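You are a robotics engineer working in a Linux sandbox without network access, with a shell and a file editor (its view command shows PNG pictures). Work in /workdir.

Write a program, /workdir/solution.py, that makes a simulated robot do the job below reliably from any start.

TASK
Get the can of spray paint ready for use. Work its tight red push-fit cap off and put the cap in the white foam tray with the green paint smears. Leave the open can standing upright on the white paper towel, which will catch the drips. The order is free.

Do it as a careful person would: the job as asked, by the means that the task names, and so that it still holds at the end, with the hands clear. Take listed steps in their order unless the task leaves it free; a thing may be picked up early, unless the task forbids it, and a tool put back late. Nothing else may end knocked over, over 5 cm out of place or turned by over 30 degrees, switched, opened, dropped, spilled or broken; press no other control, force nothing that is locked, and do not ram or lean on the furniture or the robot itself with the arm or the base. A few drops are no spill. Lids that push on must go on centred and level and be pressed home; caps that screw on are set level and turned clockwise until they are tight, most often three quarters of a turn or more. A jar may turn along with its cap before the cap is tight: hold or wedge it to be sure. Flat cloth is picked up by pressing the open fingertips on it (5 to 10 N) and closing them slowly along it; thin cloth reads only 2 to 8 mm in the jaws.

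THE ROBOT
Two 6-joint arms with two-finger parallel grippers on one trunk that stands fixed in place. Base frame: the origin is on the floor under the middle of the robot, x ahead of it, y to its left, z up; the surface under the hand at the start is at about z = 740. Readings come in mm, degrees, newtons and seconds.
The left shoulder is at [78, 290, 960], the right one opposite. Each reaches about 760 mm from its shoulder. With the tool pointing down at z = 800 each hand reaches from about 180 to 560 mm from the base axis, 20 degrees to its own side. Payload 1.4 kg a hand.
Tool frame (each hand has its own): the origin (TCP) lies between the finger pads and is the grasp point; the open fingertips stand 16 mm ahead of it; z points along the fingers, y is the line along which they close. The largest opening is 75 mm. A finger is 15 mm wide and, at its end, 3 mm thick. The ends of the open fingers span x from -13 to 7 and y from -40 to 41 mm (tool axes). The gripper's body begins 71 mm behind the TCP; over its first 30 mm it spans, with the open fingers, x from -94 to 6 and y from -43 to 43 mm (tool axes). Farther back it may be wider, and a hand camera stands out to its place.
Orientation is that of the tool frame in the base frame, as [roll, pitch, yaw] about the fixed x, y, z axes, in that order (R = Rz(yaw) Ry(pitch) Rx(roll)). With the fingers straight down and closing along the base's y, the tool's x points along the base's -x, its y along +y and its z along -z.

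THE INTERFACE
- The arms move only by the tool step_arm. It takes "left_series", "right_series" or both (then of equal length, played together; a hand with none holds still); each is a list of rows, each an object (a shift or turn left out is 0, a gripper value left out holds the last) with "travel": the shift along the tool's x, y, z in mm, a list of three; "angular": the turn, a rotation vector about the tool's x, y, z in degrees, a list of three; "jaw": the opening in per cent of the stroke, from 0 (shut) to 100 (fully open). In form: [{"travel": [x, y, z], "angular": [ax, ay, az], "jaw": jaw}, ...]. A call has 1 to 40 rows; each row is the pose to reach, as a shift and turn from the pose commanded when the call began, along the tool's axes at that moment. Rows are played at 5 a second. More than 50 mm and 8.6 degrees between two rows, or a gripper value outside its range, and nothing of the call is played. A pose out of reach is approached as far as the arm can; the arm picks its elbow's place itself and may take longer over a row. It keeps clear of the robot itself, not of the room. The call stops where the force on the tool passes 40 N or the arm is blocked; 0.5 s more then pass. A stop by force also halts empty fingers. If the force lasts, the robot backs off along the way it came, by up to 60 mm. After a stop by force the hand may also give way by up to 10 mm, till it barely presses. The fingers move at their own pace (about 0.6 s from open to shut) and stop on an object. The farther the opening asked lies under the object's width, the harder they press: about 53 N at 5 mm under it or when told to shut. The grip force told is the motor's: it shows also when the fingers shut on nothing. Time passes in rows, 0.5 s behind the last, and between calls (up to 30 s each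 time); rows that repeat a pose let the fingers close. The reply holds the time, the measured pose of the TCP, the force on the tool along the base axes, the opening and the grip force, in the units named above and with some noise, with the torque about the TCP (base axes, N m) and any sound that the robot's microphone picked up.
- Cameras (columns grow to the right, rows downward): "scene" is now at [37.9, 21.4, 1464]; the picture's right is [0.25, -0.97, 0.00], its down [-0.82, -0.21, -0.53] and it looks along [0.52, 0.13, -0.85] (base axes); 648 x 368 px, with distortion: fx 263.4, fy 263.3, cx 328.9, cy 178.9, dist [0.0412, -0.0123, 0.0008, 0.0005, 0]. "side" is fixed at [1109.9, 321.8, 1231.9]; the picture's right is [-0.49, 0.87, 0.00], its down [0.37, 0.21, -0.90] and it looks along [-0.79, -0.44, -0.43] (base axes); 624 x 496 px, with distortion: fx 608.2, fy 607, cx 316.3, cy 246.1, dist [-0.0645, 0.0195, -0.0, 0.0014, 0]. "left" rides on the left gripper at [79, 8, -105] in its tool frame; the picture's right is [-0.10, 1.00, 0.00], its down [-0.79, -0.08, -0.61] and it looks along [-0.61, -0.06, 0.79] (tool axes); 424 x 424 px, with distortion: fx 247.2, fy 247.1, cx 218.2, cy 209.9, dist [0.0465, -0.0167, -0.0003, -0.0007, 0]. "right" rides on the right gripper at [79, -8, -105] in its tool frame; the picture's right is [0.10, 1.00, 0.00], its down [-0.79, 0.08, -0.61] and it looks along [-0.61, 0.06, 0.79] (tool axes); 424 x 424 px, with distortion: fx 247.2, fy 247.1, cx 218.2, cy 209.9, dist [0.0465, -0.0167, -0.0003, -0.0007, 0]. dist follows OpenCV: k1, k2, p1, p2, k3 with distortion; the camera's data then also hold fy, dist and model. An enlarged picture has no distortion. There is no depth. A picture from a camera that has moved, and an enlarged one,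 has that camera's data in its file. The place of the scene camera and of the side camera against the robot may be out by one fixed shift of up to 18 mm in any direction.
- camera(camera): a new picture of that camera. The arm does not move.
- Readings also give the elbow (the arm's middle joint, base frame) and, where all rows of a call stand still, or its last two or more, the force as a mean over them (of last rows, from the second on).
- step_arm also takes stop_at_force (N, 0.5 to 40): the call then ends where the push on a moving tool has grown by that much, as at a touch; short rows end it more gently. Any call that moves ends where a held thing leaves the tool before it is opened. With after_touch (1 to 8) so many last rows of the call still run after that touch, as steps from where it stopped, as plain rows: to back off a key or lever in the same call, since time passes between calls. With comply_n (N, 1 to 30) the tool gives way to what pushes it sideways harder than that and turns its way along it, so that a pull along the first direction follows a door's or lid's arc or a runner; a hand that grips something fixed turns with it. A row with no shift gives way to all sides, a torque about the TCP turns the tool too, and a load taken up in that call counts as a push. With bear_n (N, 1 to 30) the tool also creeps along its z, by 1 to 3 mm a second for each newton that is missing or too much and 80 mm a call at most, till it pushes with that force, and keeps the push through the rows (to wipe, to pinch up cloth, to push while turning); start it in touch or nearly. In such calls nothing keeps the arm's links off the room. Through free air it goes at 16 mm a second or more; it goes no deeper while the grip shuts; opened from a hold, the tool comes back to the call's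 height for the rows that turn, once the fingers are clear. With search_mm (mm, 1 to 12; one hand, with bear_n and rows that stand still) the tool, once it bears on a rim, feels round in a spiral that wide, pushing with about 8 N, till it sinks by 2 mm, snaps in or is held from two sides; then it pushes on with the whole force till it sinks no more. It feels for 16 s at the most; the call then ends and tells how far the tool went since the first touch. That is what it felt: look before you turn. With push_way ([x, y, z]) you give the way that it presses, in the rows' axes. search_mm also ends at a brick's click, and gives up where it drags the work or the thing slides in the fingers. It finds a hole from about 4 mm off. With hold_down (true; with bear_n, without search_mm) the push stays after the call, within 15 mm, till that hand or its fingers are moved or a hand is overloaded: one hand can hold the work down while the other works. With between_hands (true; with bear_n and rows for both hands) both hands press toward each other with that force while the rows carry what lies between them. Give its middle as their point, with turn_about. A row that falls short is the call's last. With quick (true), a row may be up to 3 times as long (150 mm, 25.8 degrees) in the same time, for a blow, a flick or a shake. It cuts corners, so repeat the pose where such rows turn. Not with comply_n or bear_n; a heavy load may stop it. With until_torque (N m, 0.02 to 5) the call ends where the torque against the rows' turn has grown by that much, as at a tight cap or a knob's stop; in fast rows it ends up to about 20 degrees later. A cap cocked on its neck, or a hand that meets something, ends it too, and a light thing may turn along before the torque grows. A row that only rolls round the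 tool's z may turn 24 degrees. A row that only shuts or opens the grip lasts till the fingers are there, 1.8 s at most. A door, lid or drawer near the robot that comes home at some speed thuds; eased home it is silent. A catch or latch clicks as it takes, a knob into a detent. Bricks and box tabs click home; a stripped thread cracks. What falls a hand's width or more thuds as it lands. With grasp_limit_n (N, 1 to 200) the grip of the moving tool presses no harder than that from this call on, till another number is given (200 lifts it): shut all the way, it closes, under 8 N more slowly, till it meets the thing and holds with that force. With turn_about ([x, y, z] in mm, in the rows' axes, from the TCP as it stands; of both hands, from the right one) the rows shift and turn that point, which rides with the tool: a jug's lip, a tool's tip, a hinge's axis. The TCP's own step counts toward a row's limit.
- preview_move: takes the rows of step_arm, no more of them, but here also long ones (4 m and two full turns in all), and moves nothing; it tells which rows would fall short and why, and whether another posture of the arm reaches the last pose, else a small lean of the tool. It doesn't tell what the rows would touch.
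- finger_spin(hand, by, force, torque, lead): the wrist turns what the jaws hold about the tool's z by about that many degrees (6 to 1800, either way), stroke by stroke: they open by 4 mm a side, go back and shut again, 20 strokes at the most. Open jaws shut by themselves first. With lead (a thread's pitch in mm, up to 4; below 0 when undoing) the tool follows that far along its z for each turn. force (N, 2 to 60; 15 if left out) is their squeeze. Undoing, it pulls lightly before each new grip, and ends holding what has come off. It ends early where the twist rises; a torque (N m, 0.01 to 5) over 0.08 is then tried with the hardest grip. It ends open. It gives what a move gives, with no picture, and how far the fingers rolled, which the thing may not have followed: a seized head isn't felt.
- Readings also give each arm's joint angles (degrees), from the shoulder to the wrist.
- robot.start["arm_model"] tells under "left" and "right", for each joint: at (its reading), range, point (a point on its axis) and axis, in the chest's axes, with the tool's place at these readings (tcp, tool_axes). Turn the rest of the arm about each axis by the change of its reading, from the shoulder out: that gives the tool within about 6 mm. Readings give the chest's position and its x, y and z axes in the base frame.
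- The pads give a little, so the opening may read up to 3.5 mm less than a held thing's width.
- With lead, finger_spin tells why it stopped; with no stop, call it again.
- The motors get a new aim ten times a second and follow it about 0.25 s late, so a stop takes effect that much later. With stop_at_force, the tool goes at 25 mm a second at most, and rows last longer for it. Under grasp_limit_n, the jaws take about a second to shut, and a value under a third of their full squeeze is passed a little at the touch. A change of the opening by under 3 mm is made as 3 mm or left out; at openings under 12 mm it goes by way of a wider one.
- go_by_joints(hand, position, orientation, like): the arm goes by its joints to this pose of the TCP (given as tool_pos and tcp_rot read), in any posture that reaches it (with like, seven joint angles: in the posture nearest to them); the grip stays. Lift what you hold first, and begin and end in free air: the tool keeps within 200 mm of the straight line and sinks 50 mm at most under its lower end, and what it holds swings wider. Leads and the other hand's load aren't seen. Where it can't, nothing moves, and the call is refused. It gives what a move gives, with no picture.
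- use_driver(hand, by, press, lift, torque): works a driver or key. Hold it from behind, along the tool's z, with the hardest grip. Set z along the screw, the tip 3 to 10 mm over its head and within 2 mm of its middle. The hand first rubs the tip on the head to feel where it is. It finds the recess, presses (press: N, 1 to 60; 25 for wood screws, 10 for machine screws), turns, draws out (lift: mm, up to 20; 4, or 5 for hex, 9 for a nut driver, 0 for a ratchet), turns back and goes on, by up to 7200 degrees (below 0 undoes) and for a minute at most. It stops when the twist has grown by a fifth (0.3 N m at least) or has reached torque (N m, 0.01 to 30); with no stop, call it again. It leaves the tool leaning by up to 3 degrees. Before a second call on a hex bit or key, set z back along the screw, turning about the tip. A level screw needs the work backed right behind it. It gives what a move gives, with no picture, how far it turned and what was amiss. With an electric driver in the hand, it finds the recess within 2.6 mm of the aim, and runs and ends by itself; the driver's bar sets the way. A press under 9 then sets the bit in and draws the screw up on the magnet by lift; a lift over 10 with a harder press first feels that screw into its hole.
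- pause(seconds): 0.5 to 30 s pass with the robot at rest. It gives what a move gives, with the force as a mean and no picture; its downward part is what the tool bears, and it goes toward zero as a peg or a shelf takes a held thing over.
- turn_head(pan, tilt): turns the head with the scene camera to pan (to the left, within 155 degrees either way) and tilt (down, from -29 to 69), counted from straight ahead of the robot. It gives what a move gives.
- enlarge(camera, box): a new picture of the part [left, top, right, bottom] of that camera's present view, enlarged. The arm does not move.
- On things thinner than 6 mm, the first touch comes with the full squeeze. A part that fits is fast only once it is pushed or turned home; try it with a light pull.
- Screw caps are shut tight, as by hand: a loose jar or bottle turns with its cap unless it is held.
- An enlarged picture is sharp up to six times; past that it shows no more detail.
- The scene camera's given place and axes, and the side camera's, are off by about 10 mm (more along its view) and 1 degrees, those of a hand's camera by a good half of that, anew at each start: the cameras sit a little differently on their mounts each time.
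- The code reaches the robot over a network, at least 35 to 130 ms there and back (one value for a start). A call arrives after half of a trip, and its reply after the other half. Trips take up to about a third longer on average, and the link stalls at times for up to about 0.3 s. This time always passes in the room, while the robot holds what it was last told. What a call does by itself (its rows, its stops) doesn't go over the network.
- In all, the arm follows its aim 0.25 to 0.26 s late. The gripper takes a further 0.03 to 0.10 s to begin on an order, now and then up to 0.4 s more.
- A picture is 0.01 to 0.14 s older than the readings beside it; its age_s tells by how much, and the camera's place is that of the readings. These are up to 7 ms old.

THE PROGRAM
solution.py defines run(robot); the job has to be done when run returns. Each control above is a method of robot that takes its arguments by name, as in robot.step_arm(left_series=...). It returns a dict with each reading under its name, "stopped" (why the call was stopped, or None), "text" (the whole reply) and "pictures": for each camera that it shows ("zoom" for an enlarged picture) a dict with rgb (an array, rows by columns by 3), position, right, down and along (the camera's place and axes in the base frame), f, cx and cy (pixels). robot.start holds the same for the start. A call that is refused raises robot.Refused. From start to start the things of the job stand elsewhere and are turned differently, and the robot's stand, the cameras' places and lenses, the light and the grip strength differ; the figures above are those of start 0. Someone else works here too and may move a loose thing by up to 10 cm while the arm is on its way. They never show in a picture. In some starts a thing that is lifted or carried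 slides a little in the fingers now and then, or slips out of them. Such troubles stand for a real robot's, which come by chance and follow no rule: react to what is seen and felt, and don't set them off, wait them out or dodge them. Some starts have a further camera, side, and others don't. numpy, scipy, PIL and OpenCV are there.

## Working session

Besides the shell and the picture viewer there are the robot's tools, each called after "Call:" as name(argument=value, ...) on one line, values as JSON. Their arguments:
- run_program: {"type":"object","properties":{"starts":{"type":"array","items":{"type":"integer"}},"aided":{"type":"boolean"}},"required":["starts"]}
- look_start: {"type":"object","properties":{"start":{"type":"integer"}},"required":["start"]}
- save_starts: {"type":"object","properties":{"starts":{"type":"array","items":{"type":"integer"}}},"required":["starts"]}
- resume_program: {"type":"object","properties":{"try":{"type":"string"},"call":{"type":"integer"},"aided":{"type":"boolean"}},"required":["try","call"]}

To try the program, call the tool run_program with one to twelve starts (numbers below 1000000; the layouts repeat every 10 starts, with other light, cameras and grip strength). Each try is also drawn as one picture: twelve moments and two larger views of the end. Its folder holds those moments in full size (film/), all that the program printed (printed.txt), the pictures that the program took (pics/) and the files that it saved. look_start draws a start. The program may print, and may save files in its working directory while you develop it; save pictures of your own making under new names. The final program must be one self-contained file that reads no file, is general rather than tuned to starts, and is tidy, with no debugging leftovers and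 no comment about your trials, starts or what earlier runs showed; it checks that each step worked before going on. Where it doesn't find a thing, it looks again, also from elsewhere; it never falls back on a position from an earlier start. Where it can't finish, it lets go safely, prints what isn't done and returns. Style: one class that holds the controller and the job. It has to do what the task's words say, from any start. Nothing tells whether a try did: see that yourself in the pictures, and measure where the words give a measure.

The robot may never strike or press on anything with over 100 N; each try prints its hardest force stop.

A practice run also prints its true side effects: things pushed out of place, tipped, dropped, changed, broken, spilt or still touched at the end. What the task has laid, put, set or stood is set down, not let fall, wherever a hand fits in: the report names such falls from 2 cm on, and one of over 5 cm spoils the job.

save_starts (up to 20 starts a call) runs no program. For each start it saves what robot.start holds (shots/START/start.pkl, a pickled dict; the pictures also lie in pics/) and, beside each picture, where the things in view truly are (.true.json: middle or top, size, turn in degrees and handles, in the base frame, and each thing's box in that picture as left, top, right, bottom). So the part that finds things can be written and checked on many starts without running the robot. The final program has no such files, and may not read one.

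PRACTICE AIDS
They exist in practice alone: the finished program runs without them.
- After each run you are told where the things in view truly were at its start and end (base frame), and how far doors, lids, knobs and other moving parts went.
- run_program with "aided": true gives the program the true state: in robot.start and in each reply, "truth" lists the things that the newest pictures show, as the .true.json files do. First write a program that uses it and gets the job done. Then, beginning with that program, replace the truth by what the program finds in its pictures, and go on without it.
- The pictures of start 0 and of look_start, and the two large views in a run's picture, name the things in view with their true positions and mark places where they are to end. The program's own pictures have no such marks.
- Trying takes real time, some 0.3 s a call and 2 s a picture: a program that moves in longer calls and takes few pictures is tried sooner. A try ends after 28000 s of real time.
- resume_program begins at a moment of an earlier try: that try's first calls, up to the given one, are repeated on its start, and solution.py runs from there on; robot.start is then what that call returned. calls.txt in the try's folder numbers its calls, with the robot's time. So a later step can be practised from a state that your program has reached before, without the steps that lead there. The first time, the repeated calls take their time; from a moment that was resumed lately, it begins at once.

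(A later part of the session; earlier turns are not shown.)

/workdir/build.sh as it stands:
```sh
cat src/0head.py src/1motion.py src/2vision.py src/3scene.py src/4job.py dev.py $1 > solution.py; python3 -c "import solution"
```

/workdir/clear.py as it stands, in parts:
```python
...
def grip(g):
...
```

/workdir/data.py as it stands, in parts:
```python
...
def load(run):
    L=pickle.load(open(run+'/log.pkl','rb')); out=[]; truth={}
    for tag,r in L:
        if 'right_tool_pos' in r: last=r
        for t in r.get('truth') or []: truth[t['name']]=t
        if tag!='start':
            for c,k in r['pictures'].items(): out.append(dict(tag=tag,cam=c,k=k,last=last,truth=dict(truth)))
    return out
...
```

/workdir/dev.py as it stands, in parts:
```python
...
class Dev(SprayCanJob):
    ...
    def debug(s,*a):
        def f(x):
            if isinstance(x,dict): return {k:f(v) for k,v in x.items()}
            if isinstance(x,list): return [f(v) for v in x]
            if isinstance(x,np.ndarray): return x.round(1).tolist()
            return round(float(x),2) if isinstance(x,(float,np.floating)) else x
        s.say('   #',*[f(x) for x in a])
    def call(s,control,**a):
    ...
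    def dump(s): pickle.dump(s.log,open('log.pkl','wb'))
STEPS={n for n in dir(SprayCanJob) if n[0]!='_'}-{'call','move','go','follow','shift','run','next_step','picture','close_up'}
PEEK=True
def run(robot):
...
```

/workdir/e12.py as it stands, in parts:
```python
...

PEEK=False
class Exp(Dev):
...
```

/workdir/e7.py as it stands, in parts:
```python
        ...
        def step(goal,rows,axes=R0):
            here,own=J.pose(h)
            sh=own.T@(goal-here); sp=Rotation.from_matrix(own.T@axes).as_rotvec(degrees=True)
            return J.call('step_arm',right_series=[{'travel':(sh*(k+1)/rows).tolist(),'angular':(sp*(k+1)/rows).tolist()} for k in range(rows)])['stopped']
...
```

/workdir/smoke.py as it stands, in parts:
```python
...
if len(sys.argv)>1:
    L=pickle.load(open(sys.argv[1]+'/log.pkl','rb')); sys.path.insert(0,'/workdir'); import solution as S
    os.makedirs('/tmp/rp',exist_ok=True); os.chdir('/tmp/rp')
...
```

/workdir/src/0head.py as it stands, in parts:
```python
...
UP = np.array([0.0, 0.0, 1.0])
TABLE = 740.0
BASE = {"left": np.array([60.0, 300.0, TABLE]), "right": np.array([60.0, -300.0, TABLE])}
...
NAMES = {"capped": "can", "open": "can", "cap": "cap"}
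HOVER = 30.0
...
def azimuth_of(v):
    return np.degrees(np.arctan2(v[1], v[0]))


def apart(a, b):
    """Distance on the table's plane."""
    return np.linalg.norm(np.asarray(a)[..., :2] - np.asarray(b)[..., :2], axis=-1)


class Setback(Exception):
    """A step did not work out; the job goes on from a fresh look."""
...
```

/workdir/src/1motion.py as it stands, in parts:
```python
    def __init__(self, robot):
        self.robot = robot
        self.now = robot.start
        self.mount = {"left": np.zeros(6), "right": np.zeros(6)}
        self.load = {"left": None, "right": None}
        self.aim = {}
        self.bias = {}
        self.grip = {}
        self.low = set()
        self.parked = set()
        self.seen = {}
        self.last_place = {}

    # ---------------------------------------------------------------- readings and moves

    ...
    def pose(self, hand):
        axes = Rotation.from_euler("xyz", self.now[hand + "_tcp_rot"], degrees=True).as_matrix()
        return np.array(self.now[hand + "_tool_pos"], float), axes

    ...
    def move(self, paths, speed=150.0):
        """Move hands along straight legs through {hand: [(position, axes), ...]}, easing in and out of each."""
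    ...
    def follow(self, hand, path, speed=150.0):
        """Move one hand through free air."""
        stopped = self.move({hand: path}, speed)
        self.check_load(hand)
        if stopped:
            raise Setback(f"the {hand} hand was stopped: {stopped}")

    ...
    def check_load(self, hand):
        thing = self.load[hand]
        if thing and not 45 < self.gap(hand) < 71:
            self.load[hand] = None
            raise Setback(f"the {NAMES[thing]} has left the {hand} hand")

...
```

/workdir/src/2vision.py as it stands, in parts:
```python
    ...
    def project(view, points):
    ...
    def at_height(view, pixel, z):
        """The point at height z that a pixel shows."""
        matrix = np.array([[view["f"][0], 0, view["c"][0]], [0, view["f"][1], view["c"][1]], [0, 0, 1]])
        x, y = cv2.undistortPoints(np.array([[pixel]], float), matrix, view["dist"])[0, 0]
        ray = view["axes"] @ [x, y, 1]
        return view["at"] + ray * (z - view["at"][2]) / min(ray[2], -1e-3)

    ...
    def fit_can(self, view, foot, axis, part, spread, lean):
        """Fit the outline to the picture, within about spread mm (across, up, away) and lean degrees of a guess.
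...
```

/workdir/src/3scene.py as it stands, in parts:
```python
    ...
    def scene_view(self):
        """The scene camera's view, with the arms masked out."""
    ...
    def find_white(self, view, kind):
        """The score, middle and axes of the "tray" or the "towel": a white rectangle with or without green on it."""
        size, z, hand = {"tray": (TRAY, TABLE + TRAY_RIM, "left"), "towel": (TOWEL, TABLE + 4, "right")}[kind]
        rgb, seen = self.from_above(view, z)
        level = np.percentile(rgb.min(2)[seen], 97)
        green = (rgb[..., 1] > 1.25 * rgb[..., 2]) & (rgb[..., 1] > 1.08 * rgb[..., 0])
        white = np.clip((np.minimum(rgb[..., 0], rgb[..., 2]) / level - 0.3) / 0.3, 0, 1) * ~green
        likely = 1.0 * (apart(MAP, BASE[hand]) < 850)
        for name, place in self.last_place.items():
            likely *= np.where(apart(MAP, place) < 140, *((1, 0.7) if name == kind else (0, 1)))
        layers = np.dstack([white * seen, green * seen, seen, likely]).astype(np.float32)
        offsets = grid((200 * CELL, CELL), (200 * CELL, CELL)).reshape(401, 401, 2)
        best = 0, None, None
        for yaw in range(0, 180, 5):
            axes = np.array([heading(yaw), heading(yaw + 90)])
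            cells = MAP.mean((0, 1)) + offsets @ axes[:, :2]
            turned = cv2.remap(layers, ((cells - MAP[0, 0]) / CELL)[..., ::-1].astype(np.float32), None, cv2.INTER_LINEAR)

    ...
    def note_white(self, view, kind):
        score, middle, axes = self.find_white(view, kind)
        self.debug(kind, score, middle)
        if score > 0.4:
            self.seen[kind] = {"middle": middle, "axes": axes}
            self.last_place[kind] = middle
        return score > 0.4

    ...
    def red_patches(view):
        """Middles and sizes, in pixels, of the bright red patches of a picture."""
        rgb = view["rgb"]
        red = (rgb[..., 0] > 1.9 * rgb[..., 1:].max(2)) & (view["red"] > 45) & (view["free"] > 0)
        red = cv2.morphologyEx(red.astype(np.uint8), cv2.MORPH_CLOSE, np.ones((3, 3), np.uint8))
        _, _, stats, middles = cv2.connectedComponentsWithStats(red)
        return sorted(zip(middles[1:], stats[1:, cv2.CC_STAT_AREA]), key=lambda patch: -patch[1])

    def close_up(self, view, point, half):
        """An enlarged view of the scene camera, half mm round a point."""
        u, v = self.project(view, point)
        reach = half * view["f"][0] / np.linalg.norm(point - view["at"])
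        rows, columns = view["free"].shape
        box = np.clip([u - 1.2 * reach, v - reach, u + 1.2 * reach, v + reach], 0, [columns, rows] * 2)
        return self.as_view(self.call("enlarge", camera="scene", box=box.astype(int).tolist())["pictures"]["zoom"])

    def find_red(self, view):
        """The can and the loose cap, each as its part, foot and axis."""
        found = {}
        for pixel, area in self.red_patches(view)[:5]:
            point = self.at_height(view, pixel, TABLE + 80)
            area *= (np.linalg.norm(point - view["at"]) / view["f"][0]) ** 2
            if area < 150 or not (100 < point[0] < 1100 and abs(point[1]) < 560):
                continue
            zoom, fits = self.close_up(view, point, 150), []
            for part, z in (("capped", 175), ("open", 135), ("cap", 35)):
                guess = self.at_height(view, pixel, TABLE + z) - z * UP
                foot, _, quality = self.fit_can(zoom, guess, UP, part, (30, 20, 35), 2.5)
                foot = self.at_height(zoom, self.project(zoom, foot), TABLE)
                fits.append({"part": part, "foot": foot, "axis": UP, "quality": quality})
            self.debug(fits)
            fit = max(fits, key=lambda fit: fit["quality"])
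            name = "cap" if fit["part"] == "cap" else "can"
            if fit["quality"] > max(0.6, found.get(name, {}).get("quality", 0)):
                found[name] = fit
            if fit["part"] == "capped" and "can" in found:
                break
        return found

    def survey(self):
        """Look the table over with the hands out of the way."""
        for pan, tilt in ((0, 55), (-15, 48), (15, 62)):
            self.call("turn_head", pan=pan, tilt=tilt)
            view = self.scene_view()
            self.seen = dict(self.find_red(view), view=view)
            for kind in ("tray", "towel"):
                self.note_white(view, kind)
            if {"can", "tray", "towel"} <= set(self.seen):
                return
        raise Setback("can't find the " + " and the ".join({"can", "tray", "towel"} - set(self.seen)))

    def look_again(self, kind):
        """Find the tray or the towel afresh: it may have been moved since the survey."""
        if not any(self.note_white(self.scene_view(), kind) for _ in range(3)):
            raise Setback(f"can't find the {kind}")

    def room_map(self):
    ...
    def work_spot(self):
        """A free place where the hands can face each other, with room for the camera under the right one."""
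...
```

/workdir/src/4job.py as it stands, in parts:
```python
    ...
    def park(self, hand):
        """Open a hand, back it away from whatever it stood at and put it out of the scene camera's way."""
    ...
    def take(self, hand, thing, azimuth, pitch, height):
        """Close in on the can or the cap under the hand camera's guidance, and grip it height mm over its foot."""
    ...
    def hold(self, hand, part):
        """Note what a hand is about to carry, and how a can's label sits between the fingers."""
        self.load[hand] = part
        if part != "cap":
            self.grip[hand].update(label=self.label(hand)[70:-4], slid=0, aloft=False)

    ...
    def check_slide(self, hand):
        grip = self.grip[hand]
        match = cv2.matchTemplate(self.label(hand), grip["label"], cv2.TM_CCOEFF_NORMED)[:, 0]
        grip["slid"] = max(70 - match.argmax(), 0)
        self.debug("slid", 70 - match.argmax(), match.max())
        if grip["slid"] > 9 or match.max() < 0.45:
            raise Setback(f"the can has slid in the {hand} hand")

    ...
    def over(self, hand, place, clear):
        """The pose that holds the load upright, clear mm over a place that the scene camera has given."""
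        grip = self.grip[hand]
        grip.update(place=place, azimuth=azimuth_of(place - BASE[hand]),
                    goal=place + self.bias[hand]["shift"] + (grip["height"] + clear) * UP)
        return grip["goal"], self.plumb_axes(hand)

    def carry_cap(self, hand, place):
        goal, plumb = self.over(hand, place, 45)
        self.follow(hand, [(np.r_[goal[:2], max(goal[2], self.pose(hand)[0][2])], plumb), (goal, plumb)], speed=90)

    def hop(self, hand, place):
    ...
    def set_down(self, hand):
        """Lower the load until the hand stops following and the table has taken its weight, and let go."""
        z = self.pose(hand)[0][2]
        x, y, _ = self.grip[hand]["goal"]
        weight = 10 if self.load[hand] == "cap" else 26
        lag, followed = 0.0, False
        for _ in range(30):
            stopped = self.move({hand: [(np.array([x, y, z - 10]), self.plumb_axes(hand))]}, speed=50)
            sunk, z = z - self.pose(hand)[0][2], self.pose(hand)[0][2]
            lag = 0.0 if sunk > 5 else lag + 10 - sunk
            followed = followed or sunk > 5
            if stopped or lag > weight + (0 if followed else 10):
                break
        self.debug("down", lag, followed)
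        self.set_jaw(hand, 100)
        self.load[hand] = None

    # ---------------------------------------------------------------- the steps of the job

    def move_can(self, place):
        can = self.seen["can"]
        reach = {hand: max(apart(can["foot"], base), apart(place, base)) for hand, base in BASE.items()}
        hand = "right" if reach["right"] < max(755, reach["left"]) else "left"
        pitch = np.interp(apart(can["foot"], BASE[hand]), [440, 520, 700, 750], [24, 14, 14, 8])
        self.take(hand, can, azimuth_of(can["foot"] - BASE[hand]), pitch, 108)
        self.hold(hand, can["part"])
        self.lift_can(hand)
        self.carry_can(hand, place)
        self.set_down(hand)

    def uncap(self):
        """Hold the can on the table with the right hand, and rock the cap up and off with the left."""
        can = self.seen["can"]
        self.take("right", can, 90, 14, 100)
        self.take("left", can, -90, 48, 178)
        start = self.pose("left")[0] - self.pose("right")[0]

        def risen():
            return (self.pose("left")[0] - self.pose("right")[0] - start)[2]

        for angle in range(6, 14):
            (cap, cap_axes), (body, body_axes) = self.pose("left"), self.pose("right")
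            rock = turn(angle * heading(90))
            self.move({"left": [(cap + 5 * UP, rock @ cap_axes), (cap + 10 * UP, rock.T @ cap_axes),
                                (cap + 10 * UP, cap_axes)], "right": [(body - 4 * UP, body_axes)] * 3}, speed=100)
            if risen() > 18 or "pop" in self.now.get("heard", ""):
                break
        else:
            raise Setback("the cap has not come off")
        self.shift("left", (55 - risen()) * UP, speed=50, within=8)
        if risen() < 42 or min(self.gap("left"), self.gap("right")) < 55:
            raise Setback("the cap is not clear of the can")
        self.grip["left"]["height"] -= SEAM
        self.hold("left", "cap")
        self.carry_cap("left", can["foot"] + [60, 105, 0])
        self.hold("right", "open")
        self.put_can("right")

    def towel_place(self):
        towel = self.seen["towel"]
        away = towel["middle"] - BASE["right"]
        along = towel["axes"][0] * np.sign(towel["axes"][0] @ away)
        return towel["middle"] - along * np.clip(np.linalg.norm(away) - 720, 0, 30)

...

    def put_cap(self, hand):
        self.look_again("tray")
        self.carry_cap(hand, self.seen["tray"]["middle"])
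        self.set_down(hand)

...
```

```bash
cd /workdir && grep -c "heard:pop" runs/02[1-8]_*/dev.txt | awk -F: '{printf "%s ",$2}'; echo; python3 - <<'E'
s=open('src/3scene.py').read()
s=s.replace("*((1, 0.7) if name == kind else (0, 1))","*((1.3, 0.8) if name == kind else (0, 1))").replace("score > 0.4","score > 0.58")
a=s.index('    def find_red'); b=s.index('    def look_again')
new='''    def find_red(self, view):
        """The can and the loose cap, each as its part, foot and axis."""
        found = {}
        for pixel, area in self.red_patches(view)[:5]:
            point = self.at_height(view, pixel, TABLE + 80)
            area *= (np.linalg.norm(point - view["at"]) / view["f"][0]) ** 2
            if area < 150 or not (100 < point[0] < 1100 and abs(point[1]) < 560):
                continue
            zoom, fits = self.close_up(view, point, 150), []
            for part, z in (("capped", 175), ("open", 135), ("cap", 35)):
                guess = self.at_height(view, pixel, TABLE + z) - z * UP
                foot, _, quality = self.fit_can(zoom, guess, UP, part, (30, 20, 35), 2.5)
                foot = self.at_height(zoom, self.project(zoom, foot), TABLE)
                fits.append({"part": part, "foot": foot, "axis": UP, "quality": quality})
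            self.debug("red", area, *[(fit["part"], fit["foot"][:2].round().tolist(), round(fit["quality"], 2)) for fit in fits])
            fit = max(fits, key=lambda fit: fit["quality"])
            name = NAMES[fit["part"]]
            if fit["quality"] > max(0.65, found.get(name, {}).get("quality", 0)):
                found[name] = fit
                if fit["part"] == "capped":
                    break
            elif fit["quality"] <= 0.65 and area > 1800:
                # So much red in another shape is the cap, tilted or on its side.
                found.setdefault("cap", {"part": "cap", "foot": guess, "axis": UP, "quality": 0})
        return found

    def survey(self):
        """Look the table over with the hands out of the way, from several head poses if need be."""
        for pan, tilt in ((0, 55), (-15, 48), (15, 62), (-25, 65)):
            self.call("turn_head", pan=pan, tilt=tilt)
            view = self.scene_view()
            self.seen = dict(self.find_red(view), view=view)
            for kind in ("tray", "towel"):
                self.note_white(view, kind)
            missing = [name for name in ("can", "tray", "towel") if name not in self.seen]
            if not (missing or "cap" in self.seen or "cap" in self.load.values() or self.seen["can"]["part"] == "capped"):
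                missing = ["cap"]
            if not missing:
                return
        raise Setback("can't find the " + " and the ".join(missing))

'''
s=s[:a]+new+s[b:]
open('src/3scene.py','w').write(s)

s=open('src/4job.py').read()
s=s.replace('''        weight = 10 if self.load[hand] == "cap" else 26
''','''        light = self.load[hand] == "cap"
        weight = 10 if light else 26 - max(self.grip[hand]["slid"] - HOVER, 0)
''').replace('''        self.debug("down", lag, followed)
''','''        self.debug("down", lag, followed)
        if light:
            position, axes = self.pose(hand)
            self.move({hand: [(position + min(lag, 14) * UP, axes)]}, speed=50)
''')
s=s.replace('''        goal, plumb = self.over(hand, place, 45)
        self.follow(hand, [(np.r_[goal[:2], max(goal[2], self.pose(hand)[0][2])], plumb), (goal, plumb)], speed=90)
''','''        """Carry the cap level to just over a place, at least clear mm over the table on the way."""
        position, axes = self.pose(hand)
        goal, plumb = self.over(hand, place, 45)
        z = max(goal[2] + clear - 45, position[2])
        rise = [(np.r_[position[:2], z], axes)] if z > position[2] + 15 else []
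        self.follow(hand, rise + [(np.r_[goal[:2], z], plumb), (goal, plumb)], speed=90)
''').replace("def carry_cap(self, hand, place):","def carry_cap(self, hand, place, clear=45):")
s=s.replace('''        start = self.pose("left")[0] - self.pose("right")[0]
''','''        self.hold("right", "capped")
        start = self.pose("left")[0] - self.pose("right")[0]
''').replace('''            if risen() > 18 or "pop" in self.now.get("heard", ""):
                break
''','''            if "pop" in self.now.get("heard", ""):
                break
            if risen() > 18:
                self.check_slide("right")
                break
''')
a=s.index('    def put_cap')
s=s[:a]+'''    def move_cap(self):
        cap = self.seen["cap"]
        hand = min(BASE, key=lambda hand: abs(apart(cap["foot"], BASE[hand]) - 470))
        self.take(hand, cap, azimuth_of(cap["foot"] - BASE[hand]), 48, 31)
        self.hold(hand, "cap")
        self.put_cap(hand)

    def put_cap(self, hand):
        self.look_again("tray")
        tray = self.seen["tray"]["middle"]
        way = np.linspace(self.grip[hand]["place"], tray, 20)
        can_near = "can" not in self.seen or apart(way, self.seen["can"]["foot"]).min() < 130
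        self.carry_cap(hand, tray, 220 if can_near else 45)
        self.set_down(hand)

    def stands_on(self, name, support, slack):
        """Whether the last survey showed a thing within slack mm (along, across) of the middle of its support."""
        if name not in self.seen or support not in self.seen:
            return False
        support = self.seen[support]
        self.debug("on", name, support["axes"] @ (self.seen[name]["foot"] - support["middle"]))
        return np.all(np.abs(support["axes"] @ (self.seen[name]["foot"] - support["middle"])) < slack)

    def can_is_open(self):
        return self.seen.get("can", {}).get("part") == "open"

    def can_on_towel(self):
        return self.stands_on("can", "towel", [55, 30])

    def cap_in_tray(self):
        return "cap" not in self.load.values() and self.stands_on("cap", "tray", [60, 33])

    def next_step(self):
        """Look, and do what is due next; True when all is done."""
        for hand in BASE:
            self.check_load(hand)
            if self.load[hand] != "cap":
                self.park(hand)
        self.survey()
        holders = [hand for hand in BASE if self.load[hand] == "cap"]
        if not self.can_is_open():
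            spot = self.work_spot()
            self.debug("spot", spot)
            if apart(spot, self.seen["can"]["foot"]) > 10:
                self.move_can(spot)
            else:
                self.uncap()
        elif not self.can_on_towel():
            self.move_can(self.towel_place())
        elif holders:
            self.put_cap(holders[0])
        elif not self.cap_in_tray():
            self.move_cap()
        else:
            return True
        return False

    def attempt(self, step, *arguments):
        """What a step gives, or None where it met a setback."""
        try:
            return step(*arguments)
        except (Setback, self.robot.Refused) as setback:
            self.debug("SETBACK", setback)
            print(f"Setback: {setback}")
            self.setbacks += 1

    def give_up(self):
        for hand in BASE:
            if self.load[hand] == "cap":
                self.attempt(self.put_cap, hand)
            self.attempt(self.park, hand)
        self.attempt(self.survey)
        goals = {"the cap is not seen to be off": self.can_is_open(),
                 "the can is not seen upright on the towel": self.can_on_towel(),
                 "the cap is not seen in the tray": self.cap_in_tray()}
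        undone = [text for text, met in goals.items() if not met]
        print("Not done: " + "; ".join(undone) if undone else "Done.")

    def run(self):
        for hand in BASE:
            self.attempt(self.park, hand)
            self.attempt(self.calibrate, hand)
        for _ in range(24):
            if self.attempt(self.next_step):
                print("Done.")
                return
            if self.setbacks > 9:
                break
        self.give_up()


'''
s=s.replace('''        hand = "right" if reach["right"] < max(755, reach["left"]) else "left"
''','''        hand = "right" if self.load["left"] or reach["right"] < max(755, reach["left"]) else "left"
''')
open('src/4job.py','w').write(s)
s=open('src/0head.py').read()
s=s.replace("        self.last_place = {}\n","        self.last_place = {}\n        self.setbacks = 0\n")
open('src/0head.py','w').write(s)
s=open('dev.py').read()
s=s.replace("'close_up'}","'close_up','attempt'}").replace("PEEK=True","PEEK=False")
open('dev.py','w').write(s)
E
sh build.sh; python3 smoke.py runs/028_start32 25; tail -5 /tmp/rp/dev.txt | cut -c1-200
```

```text
1 1 1 1 1 1 0 1 0 1 1 1 1 1 1 1 1 1 1 1 0 0 0 0 0 0 0 0 0 0 1 1 1 1 1 1 
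undefined attrs: {'setbacks'}
undefined names: set()
Setback: the left camera has lost sight of the can
  File "/workdir/solution.py", line 844, in attempt
    self.setbacks += 1
    ^^^^^^^^^^^^^
AttributeError: 'Dev' object has no attribute 'setbacks'
Traceback (most recent call last):
  File "/workdir/solution.py", line 840, in attempt
    return step(*arguments)
  File "/workdir/solution.py", line 826, in next_step
    self.uncap()
    ~~~~~~~~~~^^
  File "/workdir/solution.py", line 740, in uncap
    self.take("left", can, -90, 48, 178)
    ~~~~~~~~~^^^^^^^^^^^^^^^^^^^^^^^^^^^
  File "/workdir/solution.py", line 610, in take
    raise Setback(f"the {hand} camera has lost sight of the {NAMES[thing['part']]}")
solution.Setback: the left camera has lost sight of the can

During handling of the above exception, another exception occurred:

Traceback (most recent call last):
  File "/workdir/smoke.py", line 31, in <module>
    try: S.run(F)
         ~~~~~^^^
  File "/workdir/solution.py", line 915, in run
    try: J.run()
         ~~~~~^^
  File "/workdir/solution.py", line 863, in run
    if self.attempt(self.next_step):
       ~~~~~~~~~~~~^^^^^^^^^^^^^^^^
  File "/workdir/solution.py", line 844, in attempt
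    self.setbacks += 1
    ^^^^^^^^^^^^^
AttributeError: 'Dev' object has no attribute 'setbacks'
```

```bash
cd /workdir && grep -n "last_place = " src/*.py; f=$(grep -l "self.last_place = {}" src/*.py); sed -i 's/^        self.last_place = {}$/        self.last_place = {}\n        self.setbacks = 0/' $f; sed -i "s|L=pickle.load(open(sys.argv\[1\]+'/log.pkl','rb'));|L=[x for x in pickle.load(open(sys.argv[1]+'/log.pkl','rb')) if not (x[0].endswith('set_jaw') and x[1]['pictures'])];|" smoke.py; sh build.sh; time python3 smoke.py runs/028_start32 25; tail -12 /tmp/rp/dev.txt | cut -c1-200
```

```text
src/1motion.py:12:        self.last_place = {}
undefined attrs: set()
undefined names: set()
Done.
played 75 of 76
71 park t 123.9 | L [ 302.7 -101.3  995.8] [178.  42. 119.] F[-1.  1. -3.] g75.0/0 
72 park t 128.3 | L [ 279.3  426.3 1027.1] [-178.   11. -160.] F[-2. -3. -4.] g75.0/0 
73 survey turn_head None [('y can', [661, -87, 830], 0), (' tray', [340, -160, 751], 0), ('towel', [658, -87, 741], None), ('lid', [348, -155, 770], 0)]
74 survey/scene_view camera scene [('y can', [661, -87, 830], 0), (' tray', [340, -160, 751], 0), ('towel', [658, -87, 741], None), ('lid', [348, -155, 770], 0)]
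75 survey/find_red enlarge scene [('y can', [661, -87, 830], 0), (' tray', [340, -160, 751], 0), ('towel', [658, -87, 741], None), ('lid', [348, -155, 770], 0)]
   # red 2590.8 ('capped', [282.0, -141.0], np.float64(0.31)) ('open', [308.0, -151.0], np.float64(0.5)) ('cap', [340.0, -168.0], np.float64(0.97))
76 survey/find_red enlarge scene [('y can', [661, -87, 830], 0), (' tray', [340, -160, 751], 0), ('towel', [658, -87, 741], None), ('lid', [348, -155, 770], 0)]
   # red 635.69 ('capped', [593.0, -87.0], np.float64(0.38)) ('open', [654.0, -102.0], np.float64(0.93)) ('cap', [753.0, -115.0], np.float64(0.34))
   # tray 1.23 [332.2, -172.1, 740.0]
   # towel 1.09 [648.9, -102.0, 740.0]
   # on can [4.2, -3.5]
   # on cap [8.0, -1.9]
real	0m21.448s
user	0m23.362s
sys	0m1.197s
```

```bash
cd /workdir && sed -i 's/area > 1800/area > 1400/; s/round(fit\["quality"\], 2))/round(float(fit["quality"]), 2))/' src/3scene.py && sh build.sh && python3 smoke.py
```

```text
undefined attrs: set()
undefined names: set()
```

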